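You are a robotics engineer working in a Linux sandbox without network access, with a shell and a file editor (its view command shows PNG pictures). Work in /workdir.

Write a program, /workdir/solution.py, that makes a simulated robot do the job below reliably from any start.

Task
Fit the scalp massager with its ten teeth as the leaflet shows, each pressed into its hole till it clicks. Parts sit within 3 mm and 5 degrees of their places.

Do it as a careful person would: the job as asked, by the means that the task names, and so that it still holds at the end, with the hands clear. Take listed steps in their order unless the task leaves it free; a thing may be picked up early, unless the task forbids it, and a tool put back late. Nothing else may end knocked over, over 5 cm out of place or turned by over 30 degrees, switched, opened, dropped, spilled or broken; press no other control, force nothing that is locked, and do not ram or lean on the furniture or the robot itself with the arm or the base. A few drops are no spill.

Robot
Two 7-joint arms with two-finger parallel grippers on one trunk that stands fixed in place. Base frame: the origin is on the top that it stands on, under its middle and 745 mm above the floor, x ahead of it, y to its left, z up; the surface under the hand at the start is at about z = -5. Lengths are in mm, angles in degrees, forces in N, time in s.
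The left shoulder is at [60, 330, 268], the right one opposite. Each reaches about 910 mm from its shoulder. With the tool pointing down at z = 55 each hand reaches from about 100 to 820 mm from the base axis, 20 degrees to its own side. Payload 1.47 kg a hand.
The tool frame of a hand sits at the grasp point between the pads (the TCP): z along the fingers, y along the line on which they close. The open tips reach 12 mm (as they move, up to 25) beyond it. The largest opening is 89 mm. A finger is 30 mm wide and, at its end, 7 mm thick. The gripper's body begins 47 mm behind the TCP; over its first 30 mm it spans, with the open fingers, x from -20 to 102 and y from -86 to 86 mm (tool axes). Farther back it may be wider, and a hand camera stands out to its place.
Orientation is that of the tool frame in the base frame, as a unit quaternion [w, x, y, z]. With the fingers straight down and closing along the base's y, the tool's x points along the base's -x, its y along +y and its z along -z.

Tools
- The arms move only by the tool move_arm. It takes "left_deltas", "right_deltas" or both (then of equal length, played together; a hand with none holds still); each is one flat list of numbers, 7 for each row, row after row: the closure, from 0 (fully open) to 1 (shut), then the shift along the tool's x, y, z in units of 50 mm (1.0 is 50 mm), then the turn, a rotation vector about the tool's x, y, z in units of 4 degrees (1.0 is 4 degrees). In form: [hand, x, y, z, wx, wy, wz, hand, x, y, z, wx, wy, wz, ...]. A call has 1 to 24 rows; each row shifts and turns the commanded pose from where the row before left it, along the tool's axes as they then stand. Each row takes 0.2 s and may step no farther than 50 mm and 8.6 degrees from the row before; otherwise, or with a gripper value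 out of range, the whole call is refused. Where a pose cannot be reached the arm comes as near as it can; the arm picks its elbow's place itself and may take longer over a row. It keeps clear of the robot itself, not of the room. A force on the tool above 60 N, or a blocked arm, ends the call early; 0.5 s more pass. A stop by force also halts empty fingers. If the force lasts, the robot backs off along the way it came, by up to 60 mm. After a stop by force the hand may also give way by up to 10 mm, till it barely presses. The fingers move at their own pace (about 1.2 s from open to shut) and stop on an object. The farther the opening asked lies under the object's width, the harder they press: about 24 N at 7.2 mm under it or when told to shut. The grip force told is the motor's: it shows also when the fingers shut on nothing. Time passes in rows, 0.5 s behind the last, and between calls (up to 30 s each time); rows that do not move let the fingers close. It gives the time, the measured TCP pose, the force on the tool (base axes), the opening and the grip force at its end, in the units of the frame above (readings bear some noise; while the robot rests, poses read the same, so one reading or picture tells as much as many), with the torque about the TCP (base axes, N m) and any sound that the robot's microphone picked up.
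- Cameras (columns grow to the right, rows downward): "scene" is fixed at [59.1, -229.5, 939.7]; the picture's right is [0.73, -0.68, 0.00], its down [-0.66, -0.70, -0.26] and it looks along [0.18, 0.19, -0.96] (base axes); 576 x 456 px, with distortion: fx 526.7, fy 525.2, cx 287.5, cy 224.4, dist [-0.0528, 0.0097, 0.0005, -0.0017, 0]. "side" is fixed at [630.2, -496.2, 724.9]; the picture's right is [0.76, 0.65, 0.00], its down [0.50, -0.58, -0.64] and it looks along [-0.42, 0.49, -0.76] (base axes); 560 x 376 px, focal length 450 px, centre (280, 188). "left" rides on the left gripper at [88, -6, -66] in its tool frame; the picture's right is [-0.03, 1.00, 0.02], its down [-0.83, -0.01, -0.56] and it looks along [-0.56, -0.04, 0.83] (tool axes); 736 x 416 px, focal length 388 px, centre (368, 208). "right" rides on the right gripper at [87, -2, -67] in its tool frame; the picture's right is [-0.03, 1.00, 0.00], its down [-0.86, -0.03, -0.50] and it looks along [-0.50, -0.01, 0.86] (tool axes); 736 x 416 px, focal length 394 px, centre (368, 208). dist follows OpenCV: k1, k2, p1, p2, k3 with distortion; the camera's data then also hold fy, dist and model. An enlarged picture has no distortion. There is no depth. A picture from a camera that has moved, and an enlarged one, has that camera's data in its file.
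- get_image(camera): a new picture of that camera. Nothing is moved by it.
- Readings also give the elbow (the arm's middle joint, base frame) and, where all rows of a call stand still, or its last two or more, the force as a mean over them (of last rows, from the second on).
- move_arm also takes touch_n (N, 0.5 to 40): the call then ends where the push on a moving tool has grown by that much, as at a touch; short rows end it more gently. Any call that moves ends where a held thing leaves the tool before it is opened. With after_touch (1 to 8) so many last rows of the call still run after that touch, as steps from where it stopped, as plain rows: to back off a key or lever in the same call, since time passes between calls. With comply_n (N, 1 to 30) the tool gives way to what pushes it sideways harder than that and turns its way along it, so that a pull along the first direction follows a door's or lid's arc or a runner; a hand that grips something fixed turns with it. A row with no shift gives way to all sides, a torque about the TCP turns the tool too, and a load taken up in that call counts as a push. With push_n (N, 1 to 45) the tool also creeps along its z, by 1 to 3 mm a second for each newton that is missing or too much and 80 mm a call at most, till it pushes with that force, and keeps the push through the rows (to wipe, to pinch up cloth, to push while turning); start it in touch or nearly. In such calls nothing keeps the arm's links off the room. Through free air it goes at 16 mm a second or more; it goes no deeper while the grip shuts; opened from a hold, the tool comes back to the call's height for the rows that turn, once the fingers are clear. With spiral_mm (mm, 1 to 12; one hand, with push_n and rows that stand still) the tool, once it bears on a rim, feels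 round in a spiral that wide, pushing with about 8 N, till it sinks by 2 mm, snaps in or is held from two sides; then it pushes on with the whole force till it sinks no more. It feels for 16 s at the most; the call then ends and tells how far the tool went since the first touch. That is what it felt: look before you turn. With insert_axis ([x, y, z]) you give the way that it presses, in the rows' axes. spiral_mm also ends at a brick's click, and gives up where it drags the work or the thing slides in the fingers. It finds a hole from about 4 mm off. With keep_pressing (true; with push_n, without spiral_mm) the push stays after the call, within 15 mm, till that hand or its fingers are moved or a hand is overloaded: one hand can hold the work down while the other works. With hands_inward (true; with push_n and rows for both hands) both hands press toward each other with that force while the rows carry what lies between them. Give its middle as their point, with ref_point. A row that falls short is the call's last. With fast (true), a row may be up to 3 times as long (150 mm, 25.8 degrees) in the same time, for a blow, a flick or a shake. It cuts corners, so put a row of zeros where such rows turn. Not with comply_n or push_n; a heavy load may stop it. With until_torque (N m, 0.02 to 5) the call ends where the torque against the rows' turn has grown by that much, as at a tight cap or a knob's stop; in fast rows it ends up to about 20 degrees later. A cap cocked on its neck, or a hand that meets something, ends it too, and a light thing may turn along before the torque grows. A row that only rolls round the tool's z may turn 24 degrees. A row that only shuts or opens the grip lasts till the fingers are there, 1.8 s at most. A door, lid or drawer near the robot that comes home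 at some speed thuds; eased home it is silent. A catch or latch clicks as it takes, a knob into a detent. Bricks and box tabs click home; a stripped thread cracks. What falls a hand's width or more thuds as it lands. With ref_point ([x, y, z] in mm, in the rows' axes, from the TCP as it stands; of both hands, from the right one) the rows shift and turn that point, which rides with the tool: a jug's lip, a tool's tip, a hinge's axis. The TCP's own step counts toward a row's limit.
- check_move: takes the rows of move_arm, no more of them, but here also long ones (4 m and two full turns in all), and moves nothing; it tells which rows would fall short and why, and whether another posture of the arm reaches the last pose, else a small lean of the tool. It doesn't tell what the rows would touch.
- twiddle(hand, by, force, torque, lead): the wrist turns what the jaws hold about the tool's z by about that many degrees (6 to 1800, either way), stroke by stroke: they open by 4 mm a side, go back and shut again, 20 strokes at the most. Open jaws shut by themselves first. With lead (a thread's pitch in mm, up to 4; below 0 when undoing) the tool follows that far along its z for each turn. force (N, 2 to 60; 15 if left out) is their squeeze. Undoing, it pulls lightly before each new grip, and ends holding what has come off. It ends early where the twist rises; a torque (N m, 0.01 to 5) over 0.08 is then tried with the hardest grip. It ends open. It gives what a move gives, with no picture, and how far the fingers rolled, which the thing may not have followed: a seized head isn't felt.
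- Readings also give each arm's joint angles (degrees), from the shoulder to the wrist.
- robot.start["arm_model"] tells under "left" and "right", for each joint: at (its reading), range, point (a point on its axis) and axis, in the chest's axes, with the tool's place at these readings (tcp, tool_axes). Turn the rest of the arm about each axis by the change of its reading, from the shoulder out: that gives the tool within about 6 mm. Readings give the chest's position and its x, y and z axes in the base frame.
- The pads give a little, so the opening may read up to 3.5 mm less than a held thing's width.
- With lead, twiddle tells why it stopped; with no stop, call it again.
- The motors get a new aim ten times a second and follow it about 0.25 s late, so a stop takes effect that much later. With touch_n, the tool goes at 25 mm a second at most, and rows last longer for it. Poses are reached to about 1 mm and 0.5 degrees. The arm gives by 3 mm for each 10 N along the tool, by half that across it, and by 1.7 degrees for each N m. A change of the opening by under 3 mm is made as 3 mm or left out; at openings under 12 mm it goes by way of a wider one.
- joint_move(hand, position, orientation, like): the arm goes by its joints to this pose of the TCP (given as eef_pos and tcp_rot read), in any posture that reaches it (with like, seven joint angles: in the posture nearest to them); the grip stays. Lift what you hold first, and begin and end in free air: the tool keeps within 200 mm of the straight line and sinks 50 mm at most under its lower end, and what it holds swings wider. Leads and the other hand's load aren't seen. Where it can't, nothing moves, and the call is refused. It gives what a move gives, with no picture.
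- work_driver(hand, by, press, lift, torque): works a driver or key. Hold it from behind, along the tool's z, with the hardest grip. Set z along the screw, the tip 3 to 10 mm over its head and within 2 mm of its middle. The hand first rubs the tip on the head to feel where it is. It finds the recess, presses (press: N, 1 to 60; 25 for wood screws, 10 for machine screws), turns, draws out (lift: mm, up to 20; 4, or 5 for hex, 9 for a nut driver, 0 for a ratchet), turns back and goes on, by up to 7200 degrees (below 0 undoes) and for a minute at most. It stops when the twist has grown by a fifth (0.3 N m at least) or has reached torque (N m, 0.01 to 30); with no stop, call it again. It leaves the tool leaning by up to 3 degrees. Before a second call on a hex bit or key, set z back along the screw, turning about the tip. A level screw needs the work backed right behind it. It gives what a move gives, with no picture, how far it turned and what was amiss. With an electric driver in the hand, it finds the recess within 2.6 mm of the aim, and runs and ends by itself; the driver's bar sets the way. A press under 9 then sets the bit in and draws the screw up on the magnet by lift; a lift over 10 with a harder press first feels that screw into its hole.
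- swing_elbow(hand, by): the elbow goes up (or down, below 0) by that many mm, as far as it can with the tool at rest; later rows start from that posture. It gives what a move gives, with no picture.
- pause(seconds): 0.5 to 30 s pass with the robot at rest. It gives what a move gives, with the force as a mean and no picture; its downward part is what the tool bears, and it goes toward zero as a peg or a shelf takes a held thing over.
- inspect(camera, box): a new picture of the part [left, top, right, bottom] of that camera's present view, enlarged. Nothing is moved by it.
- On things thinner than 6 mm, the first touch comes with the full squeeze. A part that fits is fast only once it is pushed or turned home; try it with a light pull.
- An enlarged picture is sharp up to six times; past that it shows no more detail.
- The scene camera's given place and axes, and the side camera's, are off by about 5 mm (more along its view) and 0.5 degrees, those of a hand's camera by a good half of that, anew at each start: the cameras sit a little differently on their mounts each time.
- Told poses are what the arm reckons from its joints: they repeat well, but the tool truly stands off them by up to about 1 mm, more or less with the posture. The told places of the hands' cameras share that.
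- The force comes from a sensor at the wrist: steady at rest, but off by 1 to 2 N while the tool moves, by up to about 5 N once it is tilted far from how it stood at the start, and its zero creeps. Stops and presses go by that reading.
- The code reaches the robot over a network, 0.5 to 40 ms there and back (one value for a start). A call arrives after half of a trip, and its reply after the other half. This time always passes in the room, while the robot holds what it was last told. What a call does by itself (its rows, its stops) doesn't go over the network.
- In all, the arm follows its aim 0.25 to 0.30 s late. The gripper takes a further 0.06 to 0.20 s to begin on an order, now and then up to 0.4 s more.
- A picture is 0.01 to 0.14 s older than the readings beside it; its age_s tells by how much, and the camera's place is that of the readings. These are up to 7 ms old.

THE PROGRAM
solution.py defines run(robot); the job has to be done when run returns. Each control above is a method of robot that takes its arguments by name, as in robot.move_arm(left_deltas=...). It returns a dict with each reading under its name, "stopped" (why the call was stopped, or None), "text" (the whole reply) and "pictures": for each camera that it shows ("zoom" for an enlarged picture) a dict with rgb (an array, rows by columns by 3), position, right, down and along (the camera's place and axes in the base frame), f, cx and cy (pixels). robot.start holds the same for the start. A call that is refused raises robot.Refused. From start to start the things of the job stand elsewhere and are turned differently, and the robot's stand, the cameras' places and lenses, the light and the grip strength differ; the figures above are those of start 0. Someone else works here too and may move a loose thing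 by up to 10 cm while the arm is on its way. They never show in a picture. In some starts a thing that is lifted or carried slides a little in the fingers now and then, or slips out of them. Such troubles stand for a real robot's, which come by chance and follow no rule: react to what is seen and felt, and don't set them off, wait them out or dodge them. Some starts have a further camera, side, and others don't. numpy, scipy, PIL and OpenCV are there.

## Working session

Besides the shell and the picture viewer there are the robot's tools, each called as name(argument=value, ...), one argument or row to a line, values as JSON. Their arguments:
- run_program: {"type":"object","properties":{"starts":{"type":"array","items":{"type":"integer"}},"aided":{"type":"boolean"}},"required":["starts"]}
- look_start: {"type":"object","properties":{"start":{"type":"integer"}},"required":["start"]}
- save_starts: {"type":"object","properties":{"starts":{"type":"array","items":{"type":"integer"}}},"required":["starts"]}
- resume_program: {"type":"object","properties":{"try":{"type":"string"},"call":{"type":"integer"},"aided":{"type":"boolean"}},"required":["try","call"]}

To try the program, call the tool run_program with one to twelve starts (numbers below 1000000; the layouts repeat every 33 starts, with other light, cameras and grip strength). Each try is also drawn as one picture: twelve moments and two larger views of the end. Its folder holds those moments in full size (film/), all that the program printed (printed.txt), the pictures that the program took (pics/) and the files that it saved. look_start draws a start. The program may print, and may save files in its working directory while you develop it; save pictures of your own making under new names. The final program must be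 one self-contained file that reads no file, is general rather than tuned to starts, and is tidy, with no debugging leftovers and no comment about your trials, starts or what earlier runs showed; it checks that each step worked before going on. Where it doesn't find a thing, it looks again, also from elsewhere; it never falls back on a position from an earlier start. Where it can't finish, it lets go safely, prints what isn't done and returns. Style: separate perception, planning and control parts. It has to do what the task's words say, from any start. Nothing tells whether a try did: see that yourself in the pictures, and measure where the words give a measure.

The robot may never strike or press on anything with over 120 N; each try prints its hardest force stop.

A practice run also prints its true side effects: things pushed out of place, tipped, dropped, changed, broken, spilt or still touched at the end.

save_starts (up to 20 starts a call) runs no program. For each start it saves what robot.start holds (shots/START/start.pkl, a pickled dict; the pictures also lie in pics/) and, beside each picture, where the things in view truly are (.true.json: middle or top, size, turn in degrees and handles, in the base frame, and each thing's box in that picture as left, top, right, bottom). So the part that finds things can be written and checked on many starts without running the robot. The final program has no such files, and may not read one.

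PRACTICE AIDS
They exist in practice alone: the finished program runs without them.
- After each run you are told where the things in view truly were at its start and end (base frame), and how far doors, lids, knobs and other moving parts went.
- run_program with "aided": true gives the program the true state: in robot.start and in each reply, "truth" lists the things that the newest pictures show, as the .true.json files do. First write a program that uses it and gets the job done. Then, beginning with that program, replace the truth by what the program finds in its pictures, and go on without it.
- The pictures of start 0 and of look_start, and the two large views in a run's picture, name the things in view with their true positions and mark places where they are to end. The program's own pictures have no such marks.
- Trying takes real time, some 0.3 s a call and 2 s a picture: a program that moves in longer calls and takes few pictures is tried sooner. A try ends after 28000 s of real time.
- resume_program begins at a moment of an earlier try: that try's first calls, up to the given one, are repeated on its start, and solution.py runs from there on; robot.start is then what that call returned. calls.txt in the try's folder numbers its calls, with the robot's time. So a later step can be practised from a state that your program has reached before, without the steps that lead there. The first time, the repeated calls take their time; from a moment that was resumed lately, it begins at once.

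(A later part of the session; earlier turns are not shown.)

```bash
cd /workdir; cat src/70_job.py
```

```text
# ======================================================================
# Control: moving about and looking round
# ======================================================================

@dataclass
class Load:
    """A tooth in a hand: the pick that took it, and how it sits now in the tool frame."""
    pick: Pick
    held: Tooth
    width: float
    unseen: int = 0     # how many looks in a row have failed to show that


class Workplace:
    """Moves the hands safely and keeps the scene up to date."""

    def __init__(self, robot):
        self.rig = Rig(robot)
        chest = np.array(robot.start["chest position"], float)
        self.arms = {hand: Arm(hand, robot.start["arm_model"][hand], chest) for hand in HANDS}
        self.scene = Scene(plates=[Frame(arm.shoulder * [1, 1, 0]) for arm in self.arms.values()])
        self.planner = Planner(self.arms, self.scene)
        self.load = None
        self.option = None      # the one that is being carried out
        self.shunned = []       # options that went wrong, or are not to be repeated
        self.trails = {hand: self.rig.pose(hand)[None] for hand in HANDS}   # the way each hand came
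        self.rack_views = []    # where the camera stood to look for racks
        self.last_seen = None

    def held(self, hand):
        return self.load.held if self.load and self.load.pick.hand == hand else None

    def carried(self):
        """The tooth in the hand, if any, in the base frame."""
        if self.load is None:
            return []
        held = self.load.held
        return [Tooth(held.kind, self.rig.tool(self.load.pick.hand).carry(held.frame))]

    # ---- moving about

    def body(self, hand):
        """An arm as it stands, as spheres."""
        return self.arms[hand].balls(self.rig.joints(hand)[None], self.rig.opening(hand))

    def keeps_apart(self, hand, sweep):
        """Whether an arm can make this sweep without coming too near the other one."""
        other = self.body(OTHER_HAND[hand])
        return hands_gap(sweep, other) > min(15, hands_gap(self.body(hand), other) - 5)

    def way_back(self, hand):
        """A path from where a hand is back along the way that it came, as far as that is clear."""
        start, trail = self.rig.pose(hand), self.trails[hand][::-1]
        if np.linalg.norm(trail[0, :3] - start[:3]) > 60:
            return start[None]
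        start[3] = trail[0, 3] + wrap(start[3] - trail[0, 3])
        path = np.vstack([line_of_poses(start, trail[0], 5, 1), trail[1:]])
        clear = self.planner.clearance(path, self.rig.opening(hand), self.held(hand))
        return path[:np.argmax(np.append(clear < min(clear[0] - 0.5, 3), True))]

    def routes(self, hand, goal):
        """A few routes to a goal: from here, then (to get out of a nook) from farther and farther back."""
        rig = self.rig
        onward = partial(self.planner.routes, hand, goal=goal, opening=rig.opening(hand), held=self.held(hand))
        yield from itertools.islice(onward(rig.pose(hand), rig.joints(hand)), 3)
        back = self.way_back(hand)
        for count in sorted({min(count, len(back)) for count in (20, 40, 70)} - {1}):
            joints = self.arms[hand].solve(back[count - 1:count])[0][0]
            for route in itertools.islice(onward(back[count - 1], joints), 1):
                yield joined(back[:count], route)

    def travel(self, hand, goal, sink=0.0, right_of_way=2):
        """Go to a pose if a clear route leads there and the arm can sink on from it.

        With a right of way of 1 the other arm makes room; with 2 this one
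        first lets the other one out, should they bar each other's way.
        """
        rig, arm = self.rig, self.arms[hand]
        for index, path in enumerate(self.routes(hand, goal)):
            descent = self.planner.skirting(raised(np.r_[goal[:3], path[-1, 3:]], np.linspace(0, -sink, 4)))
            postures = arm.solve(np.vstack([path[::3], descent, raised(descent[0], sink)]))[0]
            if postures[:-1, 3].max() > max(179, postures[0, 3] + 3):
                continue
            sweep = arm.balls(postures, rig.opening(hand))
            if right_of_way and index == 0:
                self.make_way(OTHER_HAND[hand], sweep)
                if right_of_way == 2 and not self.keeps_apart(hand, sweep):
                    self.make_way(OTHER_HAND[hand], sweep, right_of_way=1)
                    return self.travel(hand, goal, sink, right_of_way=0)
            if not self.keeps_apart(hand, sweep): note("  arms", hand)
            if self.keeps_apart(hand, sweep) and rig.in_reach(hand, np.vstack([path, descent[-1]])):
                self.trails[hand] = joined(self.way_back(hand)[::-1], path)[-70:]
                self.go_along(hand, path)
                if self.planner.posture_holds(hand, rig.joints(hand), descent) < len(descent):
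                    self.restore_posture(hand)
                return True
        return False

    def make_way(self, hand, sweep, right_of_way=0):
        """Park an arm if it stands where the other one is going."""
        rig, arm = self.rig, self.arms[hand]

        def nuisance(pose):
            return intrusion(arm.balls(arm.solve(pose[None])[0], rig.opening(hand)), sweep)[0]

        here = nuisance(rig.pose(hand))
        for place in self.in_turn(self.planner.parking(hand, rig.joints(hand), sweep), 4) if here > 1.6 else ():
            if nuisance(place.pose) < here - 0.6: note("park", hand, here, nuisance(place.pose), place.pose[:4])
            if nuisance(place.pose) < here - 0.6 and self.travel(hand, place.pose, 0, right_of_way):
                break
        if intrusion(self.body(hand), sweep)[0] > max(1.6, nuisance(rig.pose(hand)) + 0.5):
            self.restore_posture(hand)

    def go_along(self, hand, path):
        """Follow a route, stopping to restore the arm's posture wherever it strays too far."""
        rig = self.rig
        while len(path) > 1:
            count = self.planner.posture_holds(hand, rig.joints(hand), path)
            if count < min(len(path), 12):
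                self.restore_posture(hand)
                count = max(self.planner.posture_holds(hand, rig.joints(hand), path), 6)
            rig.follow(hand, path[:count])
            path = path[count - 1:]

    def restore_posture(self, hand):
        """Bring the elbow back up: exactly in free air, else as far as it swings by itself."""
        rig, arm, opening = self.rig, self.arms[hand], self.rig.opening(hand)
        planned, reached = arm.solve(rig.pose(hand)[None])
        postures = np.linspace(rig.joints(hand), planned[0], 12)
        elbows = arm.skeleton(postures)[:, 8]
        if not reached[0] or np.abs(postures[-1] - postures[0]).max() < 4:
            return
        t0, p0 = rig.reading["time"], rig.pose(hand)  # note(
        if (abs(postures[-1, 6] - postures[0, 6]) < 180 and self.planner.passable(hand, postures)
                and self.planner.clearance(arm.poses(postures), opening, self.held(hand)).min() > 8
                and self.keeps_apart(hand, arm.balls(postures, opening))):
            with suppress(Setback):
                rig.take_posture(hand, planned[0])
                note("posture", hand, (postures[-1] - postures[0])[0], np.linalg.norm(arm.poses(postures)[:, :3] - p0[:3], axis=1).max(), np.abs(rig.joints(hand) - planned).max(), (rig.pose(hand) - p0)[:3], rig.reading["time"] - t0)
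                return
        if elbows[-1, 2] > elbows[0, 2] + 6:
            rig.raise_elbow(hand, elbows[-1, 2] - elbows[0, 2])
            note("elbow", hand, (postures[-1] - postures[0])[0], np.abs(rig.joints(hand) - planned).max())

    def edge_to(self, hand, goal):
        """Go straight to a pose near by, among the things."""
        start = self.rig.pose(hand)
        start[3] = goal[3] + wrap(start[3] - goal[3])
        path = np.vstack([start, self.planner.skirting(line_of_poses(start, goal, 5, 1)[1:])])
        clear = self.planner.clearance(path, self.rig.opening(hand))
        if clear.min() < min(clear[0], 0) - 1:
            raise Setback(f"something is in the {hand} hand's way")
        self.rig.follow(hand, path, gently=True)

    def edge_over(self, hand, pose):
        """Go to where the hand can sink straight down to a pose."""
        high = raised(pose, 24)
        self.edge_to(hand, high if np.allclose(self.planner.skirting(high), high) else raised(pose, 6))

    def rise(self, hand, height, spacing=10.0):
        pose = self.rig.pose(hand)
        self.rig.shift(hand, (self.planner.skirting(raised(pose, height)) - pose)[:3], spacing)

    def in_turn(self, options, count):
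        """The cheapest options, shunning those like the ones that were tried or went wrong."""
        costs = np.array([option.cost for option in options])
        for mishap in self.shunned if options else ():
            costs += 1.5 * resemblance(options, mishap)
        for _ in range(min(count, len(options))):
            best = int(np.argmin(costs))
            yield options[best]
            costs += 1.5 * resemblance(options, options[best])
            costs[best] = np.inf

    def reach(self, options, hover=0.0):
        """Bring a hand above the best option that can be reached; gives it, or None."""
        option = self.reach_any(options, hover)
        return option or self.reach_any(list(self.unhindered(options)), hover)

    def unhindered(self, options):
        """Those options that keep clear of the other arm where it stands now."""
        for hand in sorted({option.hand for option in options}):
            arm, own = self.arms[hand], [option for option in options if option.hand == hand]
            bodies = arm.balls(arm.solve(np.array([option.pose for option in own]))[0], self.rig.opening(hand))
            yield from (option for option, body in zip(own, bodies) if self.keeps_apart(hand, body[None]))

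    def reach_any(self, options, hover):
        rig = self.rig
        for option in self.in_turn(options, 10):
            hand, goal = option.hand, raised(option.pose, hover)
            note("option", type(option).__name__, hand, option.cost, option.pose, option.opening, getattr(option, "pinch", ""), getattr(option, "upright", ""))
            if option.opening is not None and option.opening < rig.opening(hand):
                rig.set_opening(hand, option.opening)
            self.shunned.append(option)
            self.option = None
            if self.travel(hand, goal, hover):
                self.option = self.shunned.pop()
                if option.opening is not None:
                    rig.set_opening(hand, option.opening)
                return option
        return None

    def aim(self, point, distance, slant, hands=HANDS, unlike=()):
        """Bring a hand's camera to bear on a point; gives the hand, or None."""
        rig = self.rig
        hands = [self.load.pick.hand] if self.load else hands
        option = self.reach([option for hand in hands for option in self.planner.viewpoints(
            hand, rig.joints(hand), rig.mounts[hand], point, distance, slant, self.held(hand), unlike)])
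        return option and option.hand

    def overview(self, point, distance=330):
        """A hand and its whole picture from above a point; both None if out of reach."""
        hand = self.aim(np.r_[point[:2], self.scene.table], distance, 8)
        if hand is None:
            return None, None
        if not self.held(hand):
            self.rig.set_opening(hand, FULL_OPENING)
        return hand, self.rig.picture(hand)

    def fixed_views(self):
        return [self.rig.picture(camera) for camera in self.rig.lenses if camera not in HANDS]

    # ---- the first look

    def survey(self):
        """Find the massager, the leaflet, the racks and the loose teeth."""
        rig, scene = self.rig, self.scene
        views = {camera: rig.view(camera, picture, True)
                 for camera, picture in rig.robot.start["pictures"].items()}
        for attempt in range(4):
            score, frame = max((spot_massager(view, scene, (320, 0), 640, 5)
                                for view in views.values()), key=lambda found: found[0])
            scene.massager = Massager(frame)
            scene.work = Frame.flat(*frame.origin, frame.yaw if frame.yaw < 0 else frame.yaw - 180)
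            figures, scene.leaflet = spot_leaflet(list(views.values()), scene)
            note("first", score, frame.origin, figures)
            if score > 0.45 and figures > 0.4:
                break
            self.step_aside(attempt)
            views = {camera: rig.picture(camera) for camera in views}
        else:
            raise Setback("the massager and its leaflet are not in sight")
        self.persist(lambda: self.find_massager(measure=True))
        self.persist(self.find_racks)
        if len(scene.racks) == 2:
            left, right = sorted((rack.frame.origin for rack in scene.racks), key=lambda at: -at[1])
            scene.work = Frame.flat(*scene.massager.frame.origin, bearing(right - left))

    def persist(self, step, attempts=4):
        """Try a step again after setbacks; the last setback is passed on."""
        for _ in range(attempts - 1):
            try:
                return step()
            except Setback as setback:
                print(f"Trying again: {setback}.")
        return step()

    def step_aside(self, attempt):
        """Draw both hands back high over the table, to see past them and from elsewhere."""
        for hand, arm in self.arms.items():
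            start = self.rig.pose(hand)
            high = raised(start, max(370 - start[2], 0))
            swing = arm.side * (20 if attempt % 2 else -20)
            there = arm.shoulder + 280 * heading(arm.azimuth(start) + swing)
            back = np.r_[there[:2], high[2], high[3] + swing, high[4:]]
            path = np.vstack([line_of_poses(start, high, 10, 3), line_of_poses(high, back, 10, 3)])
            if self.rig.in_reach(hand, path):
                self.rig.follow(hand, path)

    # ---- the massager

    def find_massager(self, measure=False):
        """Find the massager from above; measure also takes its height and size."""
        scene, massager = self.scene, self.scene.massager
        last = massager.frame
        for offset in ((-15, 0, 0), (-90, 60, 0), (60, -60, 0)):
            hand, view = self.overview(last.out(offset), 270)
            if view is None:
                continue
            _, massager.frame = spot_massager(view, scene, last.origin, 300, 2.5)
            free = freedoms(3 * LEVEL, [2 * UP], 0.04 * measure)
            fit = fit_holder([view], massager, free, self.carried(), starts=400)
            note("massager", fit.frame.origin, fit.frame.yaw, fit.frame.scale, fit.parts)
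            massager.frame = fit.frame
            if fit.support > 0.4 and (not measure or self.measure_massager(hand)):
                scene.mat = spot_mat(view, scene)
                return
        massager.frame = last
        raise Setback("the massager was not found")
< truncated lines 290-533 >
....held.kind == kind and load.pick.upright and self.stand_in(massager, hole)):
            self.put_aside(hole)

    # ---- taking a tooth

    def take(self, kind, hole):
        """Take a tooth of that kind, or else make room for taking one."""
        scene = self.scene
        placing = partial(self.planner.insertion_cost, holder=scene.massager, hole=hole)
        racked = [tooth for rack in scene.racks for tooth in rack.teeth() if tooth.kind == kind]
        option = self.reach(self.loose_options(kind, placing), 38)
        if option is None and racked:
            option = self.reach(self.planner.standing_picks(racked, placing), 38)
        if option is None:
            note("stuck", dump(scene))
            raise Setback(f"no {kind} tooth is in reach")
        if isinstance(option, Nudge):
            self.nudge(option)
        elif isinstance(option, Drag):
            self.drag(option)
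        elif option.tooth in scene.loose:
            self.take_loose(option)
        else:
            rack, slot = self.grip_in_rack(option)
            del rack.filled[slot]
            self.lift()

    def loose_options(self, kind, placing):
        """Picks of the loose teeth of a kind; if those are poor, ways to make room too."""
        planner, teeth = self.planner, [tooth for tooth in self.scene.loose if tooth.kind == kind]
        options = [pick for tooth in teeth for pick in (
            planner.standing_picks([tooth], placing) if tooth.erect else planner.lying_picks(tooth, placing))]
        for remedy, poor in [(planner.nudges, 2.5), *[(planner.drags, 6.0)] * self.may_drag, (planner.clearings, 12.0)]:
            if min([np.inf] + [option.cost for option in options]) + len(self.shunned) > REGRASP_COST + poor:
                options += [option for tooth in teeth if tooth.flat for option in remedy(tooth)]
        return options

    def grip_in_rack(self, pick):
        """Grip a tooth that stands in a rack; gives the rack and the slot."""
        rig, hand = self.rig, pick.hand
        rack, slot = next((rack, slot) for rack in self.scene.racks for slot in rack.filled
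                          if np.allclose(rack.seated(slot).middle, pick.tooth.middle))
        if self.sight_holder(hand, rack, slot):
            tooth = rack.seated(slot)
            pick.pose = pick.pose + np.r_[tooth.middle - pick.tooth.middle, 0, 0, 0]
            pick.tooth = tooth
            self.edge_to(hand, raised(pick.pose, 22))
            blocked = rig.lower(hand, pick.pose, 2 * TOUCH_FORCE, 4)
            if not blocked and self.grip(pick, 2 * TOOTH_RADIUS * self.scene.scale):
                return rack, slot
            rig.shift(hand, 36 * UP)
        self.refind(rack)
        raise Setback("the tooth in the rack is not where it was")

    def drag(self, drag):
        """Draw a rack aside by one of its teeth; once only, so that it stays near its place."""
        rig, hand = self.rig, drag.hand
        rack, slot = self.grip_in_rack(drag)
        self.load, self.may_drag = None, False
        rig.shift(hand, drag.stroke, 2.5, touch_n=8)
        rack.frame = Frame((rig.pose(hand) - drag.pose)[:3] * [1, 1, 0]).carry(rack.frame)
        note("dragged", (rig.pose(hand) - drag.pose)[:3], rig.force(hand))
        rig.set_opening(hand, drag.opening)
        rig.shift(hand, 38 * UP)
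        if not self.sight_holder(hand, rack, slot, 5):
            self.refind(rack)

    def sight_loose(self, option):
        """Measure a loose tooth from near by, and move the option's pose along with it."""
        scene, old = self.scene, option.tooth
        scene.loose.remove(old)
        self.last_seen = old.middle
        view = self.rig.close_up(option.hand, old.balls()[:, :3], 14)
        fit = view and (fit_lying_tooth(view, old, 2.0, scene.teeth()) if old.flat
                        else fit_stray_tooth(view, scene, old, 1.5))
        note("lying", fit and (Tooth(old.kind, fit.frame).middle, bearing(fit.frame.axis), fit.support, fit.count))
        if not fit or fit.support < 0.5:
            raise Setback("the loose tooth is not where it was")
        option.tooth = Tooth(old.kind, fit.frame)
        if fit.frame.axis @ old.frame.axis < 0.95:
            scene.loose.append(option.tooth)
            raise Setback("the loose tooth points another way")
        turn = rotation(UP * old.flat * wrap(bearing(fit.frame.axis) - bearing(old.frame.axis)))
        option.pose = pose_of(Frame(option.tooth.middle, turn).carry(Frame(-old.middle)).carry(
            frame_of(option.pose)))

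    def touch_down(self, hand, pose):
        """Sink onto what should be met at a pose; gives how far above it the hand stopped."""
        self.edge_over(hand, pose)
        self.rig.lower(hand, raised(pose, 4), 2 * TOUCH_FORCE, 3)
        self.rig.feel_down(hand, raised(pose, -4.5), pose[2] + 1, TOUCH_FORCE, 0.6)
        note("touch", self.rig.pose(hand)[2] - pose[2], self.rig.force(hand))
        return self.rig.pose(hand)[2] - pose[2]

    def nudge(self, nudge):
        """Roll or shove a lying tooth along with the shut finger tips."""
        self.sight_loose(nudge)
        rig, hand, tooth = self.rig, nudge.hand, nudge.tooth
        if abs(self.touch_down(hand, nudge.pose)) < HEIGHT_DOUBT:
            rig.shift(hand, nudge.lift * UP)
            rig.shift(hand, nudge.stroke, 3, touch_n=8)
            note("nudged", nudge.lift, (rig.pose(hand) - nudge.pose)[:3], nudge.stroke, rig.force(hand))
        middle = tooth.middle + nudge.follows * (rig.pose(hand) - nudge.pose)[:3]
        rig.shift(hand, 8 * UP)
        rig.shift(hand, (nudge.pose - rig.pose(hand))[:3] * [1, 1, 0])
        self.rise(hand, 32)
        seen = self.confirm_loose_tooth(hand, self.scene.lying(tooth.kind, middle, bearing(tooth.frame.axis)))
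        if seen is None or np.linalg.norm(seen.middle - tooth.middle) < 2.5:
            self.shunned.append(nudge)

    def take_loose(self, pick):
        """Take a loose tooth; if it lies flat, the fingers first feel for the ground."""
        rig, hand = self.rig, pick.hand
        self.sight_loose(pick)
        endwise = abs(pick.held.frame.axis[1]) > 0.7
        width = pick.tooth.length if endwise else 2 * TOOTH_RADIUS * self.scene.scale
        if pick.tooth.flat:
            arrived = self.touch_down(hand, pick.pose) < HEIGHT_DOUBT
            growth = max(tip_reach(width) - tip_reach(pick.opening), 0)
            rig.shift(hand, (1.0 - growth * rig.tool(hand).axis[2]) * UP)
        else:
            self.edge_over(hand, pick.pose)
            rig.lower(hand, pick.pose, 2 * TOUCH_FORCE, 2)
            arrived = rig.pose(hand)[2] - pick.pose[2] < HEIGHT_DOUBT
        if arrived and self.grip(pick, width):
            self.lift()
            return
        self.rise(hand, 40)
        raise Setback("the fingers did not get the loose tooth")

    def grip(self, pick, width):
        """Shut the fingers; they open again unless they hold something of that width."""
        rig, hand = self.rig, pick.hand
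        rig.set_opening(hand, 0)
        note("grip", rig.opening(hand), width, rig.force(hand), (rig.pose(hand) - pick.pose)[:3])
        if abs(rig.opening(hand) + PAD_GIVE - width) > 2.5:
            rig.set_opening(hand, pick.opening)
            return False
        pick.pose = rig.pose(hand)
        self.load = Load(pick, pick.held, rig.opening(hand))
        return True

    def lift(self):
        self.rise(self.load.pick.hand, 24, 6)
        self.check_load()

    def check_load(self):
        """Make sure that the tooth is still between the fingers."""
        if self.load and self.rig.opening(self.load.pick.hand) < 0.6 * self.load.width:
            self.last_seen, self.load = self.carried()[0].middle, None
            raise Setback("the tooth slipped out of the fingers")

    def measure_load(self):
        """See how the tooth sits in the fingers now."""
        self.check_load()
        load, hand = self.load, self.load.pick.hand
        view = self.rig.close_up(hand, self.carried()[0].balls()[:, :3], 11)
        fit = fit_held_tooth(view, load.held, load.pick.pinch)
        frame = view.tool.relative(fit.frame)
        note("held", frame.origin, frame.origin - load.held.frame.origin, turn_between(load.held.frame.axis, frame.axis), fit.support, fit.count)
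        load.unseen += 1
        if fit.support > 0.62:
            swing = np.linalg.norm(turn_between(load.held.frame.axis, frame.axis))
            load.held, load.unseen = Tooth(load.held.kind, frame), 0
            if swing > 6:
                raise Setback("the tooth has swung in the fingers")
        elif load.unseen > 3:
            load.pick.upright = False
            raise Setback("the tooth does not show clearly in the fingers")

    # ---- putting it down

    def stand_in(self, holder, hole):
        """Stand the held tooth in a hole and let go; False if no pose allows it."""
        rig, hand = self.rig, self.load.pick.hand
        tallest = max([0] + [TOOTH_LENGTH[kind] - PEG_LENGTH for kind in holder.filled.values()])
        option = self.reach(self.planner.options(
            hand, rig.joints(hand), *self.planner.insertions(self.load.held, holder, hole)),
            (tallest + FREE_DEPTH) * self.scene.scale + 22)
        if option is None:
            return False

        def above(height):
            return upright_poses(self.load.held, holder.mouth(hole) + height * UP, option.pose[3])[0]

        clicks, peg = rig.clicks, PEG_LENGTH * self.scene.scale
        self.measure_load()
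        self.expect_holder(hand, holder, hole)
        for aside, direction in HOLE_SEARCH:
            self.edge_to(hand, above(13))
            self.measure_load()
            self.expect_holder(hand, holder, hole)
            mouth = above(0) + np.r_[aside * heading(option.pose[3] + direction), 0, 0, 0]
            self.edge_to(hand, raised(mouth, 3))
            rig.feel_down(hand, raised(mouth, -peg - 4), mouth[2] - 5.5, TOUCH_FORCE + 1)
            depth = mouth[2] - rig.pose(hand)[2]
            note("depth", depth, (rig.pose(hand) - mouth)[:2])
            self.check_load()
            if 4.5 < depth < peg + 2.5:
                rig.set_opening(hand, RELEASE_OPENING)
                holder.filled[hole], self.load = self.load.held.kind, None
                if holder is self.scene.massager and rig.clicks > clicks:
                    self.clicked.add(hole)
                rig.shift(hand, 40 * UP)
                return True
            rig.shift(hand, (depth + 4) * UP)
        self.load.pick.upright = False
        raise Setback("the peg did not find its hole")

    def put_aside(self, hole):
        """Stand the held tooth in a rack, away from loose teeth, or else lay it on the table."""
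        slots = [(rack, slot) for rack in self.scene.racks for slot in rack.holes if slot not in rack.filled
                 and all(np.linalg.norm(tooth.middle - rack.mouth(slot)) > ELBOW_ROOM for tooth in self.scene.loose)]
        if not (self.load.pick.upright and any(self.stand_in(*slot) for slot in slots)):
            self.lay_down(hole)

    def lay_down(self, hole):
        """Lay the held tooth on the table, where it can be taken at a slant."""
        rig, load, hand = self.rig, self.load, self.load.pick.hand
        lean = rotation(-load.pick.pose[3] * UP) @ np.r_[load.pick.pose[4:], 0]
        axis = rotation(lean) @ FINGERS_DOWN @ load.held.frame.axis
        opening = load.width + 12
        for share in (1.0, 0.8, 0.6, 0.3, 0.0):
            levelled = lean + share * turn_between(axis, heading(bearing(axis + [0.3, 0, 0] * axis[2:])))
            option = self.reach(self.planner.resting_places(
                hand, rig.joints(hand), load.held, levelled, opening, self.scene.massager, hole), 25)
            if option:
                break
        else:
            raise Setback("there is no place to lay the tooth down")
        self.check_load()
        self.shunned.append(option)     # if the tooth has to be laid down again, then elsewhere
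        rig.lower(hand, raised(option.pose, 8), TOUCH_FORCE + 1, 3)
        rig.feel_down(hand, raised(option.pose, -4), option.pose[2] + 2, TOUCH_FORCE, 0.7)
        rig.shift(hand, 0.6 * UP)
        tooth = self.carried()[0]
        rig.set_opening(hand, opening)
        self.load = None
        self.rise(hand, 40)
        self.confirm_loose_tooth(hand, self.scene.lying(tooth.kind, tooth.middle, bearing(tooth.frame.axis)))
        self.last_seen = tooth.middle

    # ---- pressing it home

    def press(self, hole):
        """Press on a standing tooth with the shut finger tips until it clicks."""
        rig, massager = self.rig, self.scene.massager
        tooth = massager.seated(hole)
        option = self.reach([option for hand in HANDS
                             for option in self.planner.presses(hand, rig.joints(hand), tooth)], 28)
        if option is None:
            if hole in self.clicked:
                return
            self.refind(massager)
            raise Setback("the tooth's top is out of reach")
        hand = option.hand
        self.expect_holder(hand, massager, hole)
        top = option.pose + np.r_[massager.seated(hole).middle - tooth.middle, 0, 0, 0]
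        self.edge_to(hand, raised(top, 12))
        rest, clicks = rig.force(hand), rig.clicks
        touched = rig.feel_down(hand, raised(top, -4), top[2] + 5, TOUCH_FORCE)
        note("top", touched, (rig.pose(hand) - top)[:3])
        found = touched and rig.pose(hand)[2] - top[2] < 6
        if found:
            self.push(hand, top, rest, clicks, CHECK_FORCE if hole in self.clicked else PRESS_FORCE)
            self.pressed.append(hole)
        rig.shift(hand, 28 * UP)
        if not found:
            del massager.filled[hole]
            self.refind(massager)
            raise Setback("the tooth does not stand in its hole")
        if rig.clicks > clicks:
            self.clicked.add(hole)
        elif hole not in self.clicked and self.pressed.count(hole) < 3:
            raise Setback("the tooth did not click")

    def push(self, hand, top, rest, clicks, full):
        """Push down in steps, against the arm's sideways give, until a click or the full force."""
        rig, pushed = self.rig, np.zeros(3)
        for _ in range(24):
            force = rig.force(hand) - rest
            note("  F", force, rig.pose(hand)[:3] - top[:3], rig.clicks - clicks)
            if rig.clicks > clicks or force[2] > full - 3 or rig.pose(hand)[2] < top[2] - 6:
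                break
            depth = min(2.5, 0.3 * (full - force[2]))
            drift = rig.pose(hand)[:2] - top[:2] - 0.15 * force[:2]
            step = np.r_[pushed[:2] * depth / (4 - pushed[2]) - 0.6 * drift, -depth]
            rig.shift(hand, step)
            pushed += step
        rig.shift(hand, -pushed, 4)


def run(robot):
    job = Job(robot)
    try:
        job.work()
    except Setback as setback:
        print(f"Giving up: {setback}.")
    finally:
        job.finish()
```

```bash
cd /workdir; sed -n 288,536p src/70_job.py
```

```text
        massager.frame = last
        raise Setback("the massager was not found")

    def measure_massager(self, hand):
        """Take the table's height and the size of all parts from two close views."""
        scene, massager = self.scene, self.scene.massager
        head, views = massager.frame.out([-46, 0, 0]), []
        for _ in range(2):
            if self.aim(head, 180, 20, [hand], [view.camera.origin for view in views]) is None:
                return False
            views.append(self.rig.close_up(hand, massager.corners()[0], 8))
        free = freedoms(2 * LEVEL, [0.7 * UP], 0.02)
        massager.frame = fit_holder(views[:1], massager, free, starts=400).frame
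        along_sight = np.r_[0.03 * (massager.frame.origin - views[0].camera.origin), 0, 0, 0, 0.03]
        fit = fit_holder(views, massager, np.vstack([0.25 * free, along_sight]), starts=400)
        note("measured", fit.frame.origin, fit.frame.yaw, fit.frame.scale, fit.parts)
        if min(fit.parts[1::2]) < 0.25:
            return False
        massager.frame, scene.scale = fit.frame, fit.frame.scale
        scene.table = fit.frame.origin[2] - (MASSAGER_HEIGHT + MAT_HEIGHT) * scene.scale
        return True

    def sight_holder(self, hand, holder, hole, slack=2.0):
        """Measure a holder round one hole from where the hand is; False if it is not there."""
        points = np.vstack([holder.mouth(hole), holder.seated(hole, "short").below_top(0)])
        view = self.rig.close_up(hand, points, 24)
        if view is None:
            return False
        others = self.carried() + self.scene.loose
        turn = pivots(Tooth("short", holder.frame), holder.mouth(hole), [0.5 * slack * UP])
        fit = fit_holder([view], holder, np.vstack([freedoms([*slack * LEVEL, 0.6 * UP]), turn]), others)
        note("sight", hole, fit.frame.out(holder.holes[hole]), fit.frame.out(holder.holes[hole]) - holder.mouth(hole), fit.parts, fit.count)
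        if fit.support < 0.42 or fit.count < 40:
            return False
        holder.frame = fit.frame
        return True

    def expect_holder(self, hand, holder, hole):
        if not self.sight_holder(hand, holder, hole):
            self.refind(holder)
            raise Setback("the hole is not where it was")

    # ---- racks and loose teeth

    def find_racks(self):
        """Look for racks until two are known: where the fixed cameras hint, then beside the mat."""
        scene, work = self.scene, self.scene.massager.frame
        hints = [frame.origin for view in self.fixed_views()
                 for frame in spot_racks(view, scene, work.origin, 400, 4)]
        hints += list(work.out([(x, y, 0) for y in (0, 100, -100) for x in (-210, 210)]))
        for hint in hints:
            if len(scene.racks) < 2 and not self.near_rack(hint, 130):
                self.find_rack(hint)

    def near_rack(self, point, distance):
        return any(np.linalg.norm((rack.frame.origin - point)[:2]) < distance for rack in self.scene.racks)

    def find_rack(self, hint):
        scene = self.scene
        hand = self.aim(hint, 260, 28, unlike=self.rack_views[-3:])
        if hand is None:
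            return
        self.rack_views.append(self.rig.camera(hand).origin)
        if not self.held(hand):
            self.rig.set_opening(hand, FULL_OPENING)
        for frame in spot_racks(self.rig.picture(hand), scene, hint, 240, 2):
            if len(scene.racks) < 2 and not self.near_rack(frame.origin, 70):
                view = self.rig.close_up(hand, frame.out(corners(((-65, -40, -19), (65, 40, 30)))), 10)
                rack = view and identify_rack(view, frame, self.carried())
                scene.racks += [rack] if rack else []

    def missing(self, kind):
        """How many teeth of a kind are not accounted for."""
        needed = sum(len(holes) for step_kind, holes in LEAFLET_STEPS if step_kind == kind)
        return needed - sum(tooth.kind == kind for tooth in self.scene.teeth() + self.carried())

    def search(self, kind, hole):
        """Look ever farther round for any teeth of a kind that are not accounted for."""
        scene = self.scene
        if self.missing(kind) > 0 and len(scene.racks) < 2:
            self.find_racks()
        racks = sorted(scene.racks, key=lambda rack: len(rack.filled))
        holders = [rack.frame.origin for rack in racks] + [scene.massager.mouth(hole)]
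        recent = [] if self.last_seen is None else [self.last_seen]
        table = sorted(scene.work.out(np.column_stack(grid(np.arange(-420, 421, 140), (-150, 80), [0]))),
                       key=lambda place: np.linalg.norm(place - (recent + holders)[0]))
        for places in (recent, holders, table):
            self.find_loose_teeth(kind, places)
            for place in places if places is not table else ():
                if self.missing(kind) > 0:
                    self.find_stray_tooth(kind, place, hole)
        if self.missing(kind) > 0: raise SystemExit("DEV missing " + kind)  # note(

    def look_round(self, point, distance):
        """Aim a camera at a point from three sides in turn; yields the hand each time."""
        places = []
        for _ in range(3):
            hand = self.aim(point, distance, 28, unlike=places)
            if hand:
                self.rig.set_opening(hand, FULL_OPENING)
                places.append(self.rig.camera(hand).origin)
                yield hand

    def find_stray_tooth(self, kind, place, hole):
        """Look for a tooth that stands, leans or has dropped into a hole."""
        rig, scene = self.rig, self.scene
        centre = np.r_[place[:2], scene.table + 25]
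        views = [rig.picture(hand) for hand in self.look_round(centre, 230)]
        note("stray", kind, centre, dump(scene))
        rough = views and locate_stray_tooth(views, scene, spot_stray_teeth(views, scene, centre, kind), 0.4)
        note("  rough", rough and (rough.middle, bearing(rough.frame.axis), rough.frame.axis[2]))
        if not rough:
            return
        views = [rig.close_up(hand, rough.balls()[:, :3], 16) for hand in self.look_round(rough.middle, 190)]
        tooth = locate_stray_tooth(list(filter(None, views)), scene,
                                   variants(scene, kind, rough.middle, rough.frame.axis), 0.52)
        note("  found", tooth and (tooth.middle, bearing(tooth.frame.axis), tooth.frame.axis[2]))
        if tooth is None or self.is_known(tooth):
            return
        seats = [(rack, slot) for rack in scene.racks for slot in rack.holes] + [(scene.massager, hole)]
        for holder, seat in seats:
            if seat not in holder.filled and np.linalg.norm(holder.seated(seat, kind).middle - tooth.middle) < 4.5:
                holder.filled[seat] = kind
                return
        lying = scene.lying(kind, tooth.middle, bearing(tooth.frame.axis))
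        scene.loose.append(lying if tooth.flat and np.linalg.norm(lying.middle - tooth.middle) < 3 else tooth)

    def is_known(self, tooth):
        return any(np.linalg.norm(other.middle - tooth.middle) < 8 for other in self.scene.teeth())

    def find_loose_teeth(self, kind, places):
        """Look down on one place after another for teeth that lie flat, until none is missing."""
        for place in places:
            hand, view = self.overview(place) if self.missing(kind) > 0 else (None, None)
            for guess in spot_loose_teeth(view, self.scene, place, kind) if view else ():
                if self.missing(kind) > 0:
                    self.confirm_loose_tooth(hand, guess)

    def confirm_loose_tooth(self, hand, guess):
        """Add a lying tooth to the scene if a close-up bears it out; gives it, or None."""
        view = None if self.is_known(guess) else self.rig.close_up(hand, guess.balls()[:, :3], 18)
        fit = view and fit_lying_tooth(view, guess, 2.5, self.scene.teeth())
        note("confirm", fit and (Tooth(guess.kind, fit.frame).middle, bearing(fit.frame.axis), fit.support, fit.count))
        if not fit or fit.support <= 0.62 or fit.count <= 80:
            return None
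        self.scene.loose.append(Tooth(guess.kind, fit.frame))
        return self.scene.loose[-1]

    def refind(self, holder):
        """Look again for a holder that is not where or as it was."""
        if holder is self.scene.massager:
            self.find_massager()
            return
        self.scene.racks.remove(holder)
        self.find_rack(holder.frame.origin)
        if len(self.scene.racks) < 2:
            self.find_racks()


# ======================================================================
# Control: the job
# ======================================================================

TOUCH_FORCE = 2.5
PRESS_FORCE = 52.0
CHECK_FORCE = 18.0
HEIGHT_DOUBT = 3.8
MOVES_PER_TOOTH = 24
SETBACKS_PER_TOOTH = 10
# (distance, direction) from where a hole is seen; direction 0 is the camera's least certain one.
HOLE_SEARCH = [(0, 0), (0, 0), (1.4, 180), (1.4, 0), (1.3, 90), (1.3, 270), (2.6, 180), (2.6, 0)]


def hole_name(hole):
    return f"hole {hole[1]} of the {hole[0]} row"


class Job(Workplace):
    """Takes the teeth one by one, stands each in its hole and presses it home."""

    def __init__(self, robot):
        super().__init__(robot)
        self.clicked = set()
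        self.pressed = []
        self.may_drag = True

    def work(self):
        """Follow the leaflet; a tooth that cannot be fitted ends the work, to keep the order."""
        self.survey()
        for kind, holes in LEAFLET_STEPS:
            for hole in holes:
                self.fit(kind, hole)

    def fit(self, kind, hole):
        """Fit one hole, trying again after setbacks."""
        setbacks = 0
        for _ in range(MOVES_PER_TOOTH):
            try:
                if hole not in self.scene.massager.filled:
                    self.advance(kind, hole)
                if hole in self.scene.massager.filled:
                    self.press(hole)
                    self.shunned.clear()
                    return
            except Setback as setback:
                print(f"At {hole_name(hole)}: {setback}.")
                self.shunned += [self.option] if self.option else []
                setbacks += 1
                if setbacks == SETBACKS_PER_TOOTH:
                    break
        raise Setback(f"{hole_name(hole)} could not be fitted")

    def finish(self):
        """Put down what is still held, take the hands away and tell what is left undone."""
        for step in (self.let_go, *(partial(self.withdraw, hand) for hand in HANDS)):
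            try:
                self.persist(step, 2)
            except Setback as setback:
                print(f"While clearing up: {setback}.")
        undone = [f"{kind} tooth in {hole_name(hole)}" for kind, holes in LEAFLET_STEPS
                  for hole in holes if hole not in self.clicked]
        print("Not done: " + "; ".join(undone) if undone else "All ten teeth have clicked home.")

    def let_go(self):
        self.check_load()
        if self.load:
            self.put_aside(next(hole for hole in Massager.holes if hole not in self.scene.massager.filled))

    def withdraw(self, hand):
        """Take a hand up and away from the work."""
        pose = self.rig.pose(hand)
        if self.scene.leaflet and pose[2] < 180:
            work = np.array([[*self.scene.massager.frame.origin, 50]])
            if not self.travel(hand, raised(pose, 200 - pose[2])):
                self.reach(self.planner.parking(hand, self.rig.joints(hand), work))

    def advance(self, kind, hole):
        """Bring a tooth one move nearer to standing in its hole."""
        massager = self.scene.massager
        self.check_load()
        if self.load is None:
            self.search(kind, hole)
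            if hole not in massager.filled:
                self.take(kind, hole)
        load = self.load
        if load and not (load.held.kind == kind and load.pick.upright and self.stand_in(massager, hole)):
            self.put_aside(hole)

    # ---- taking a tooth
```

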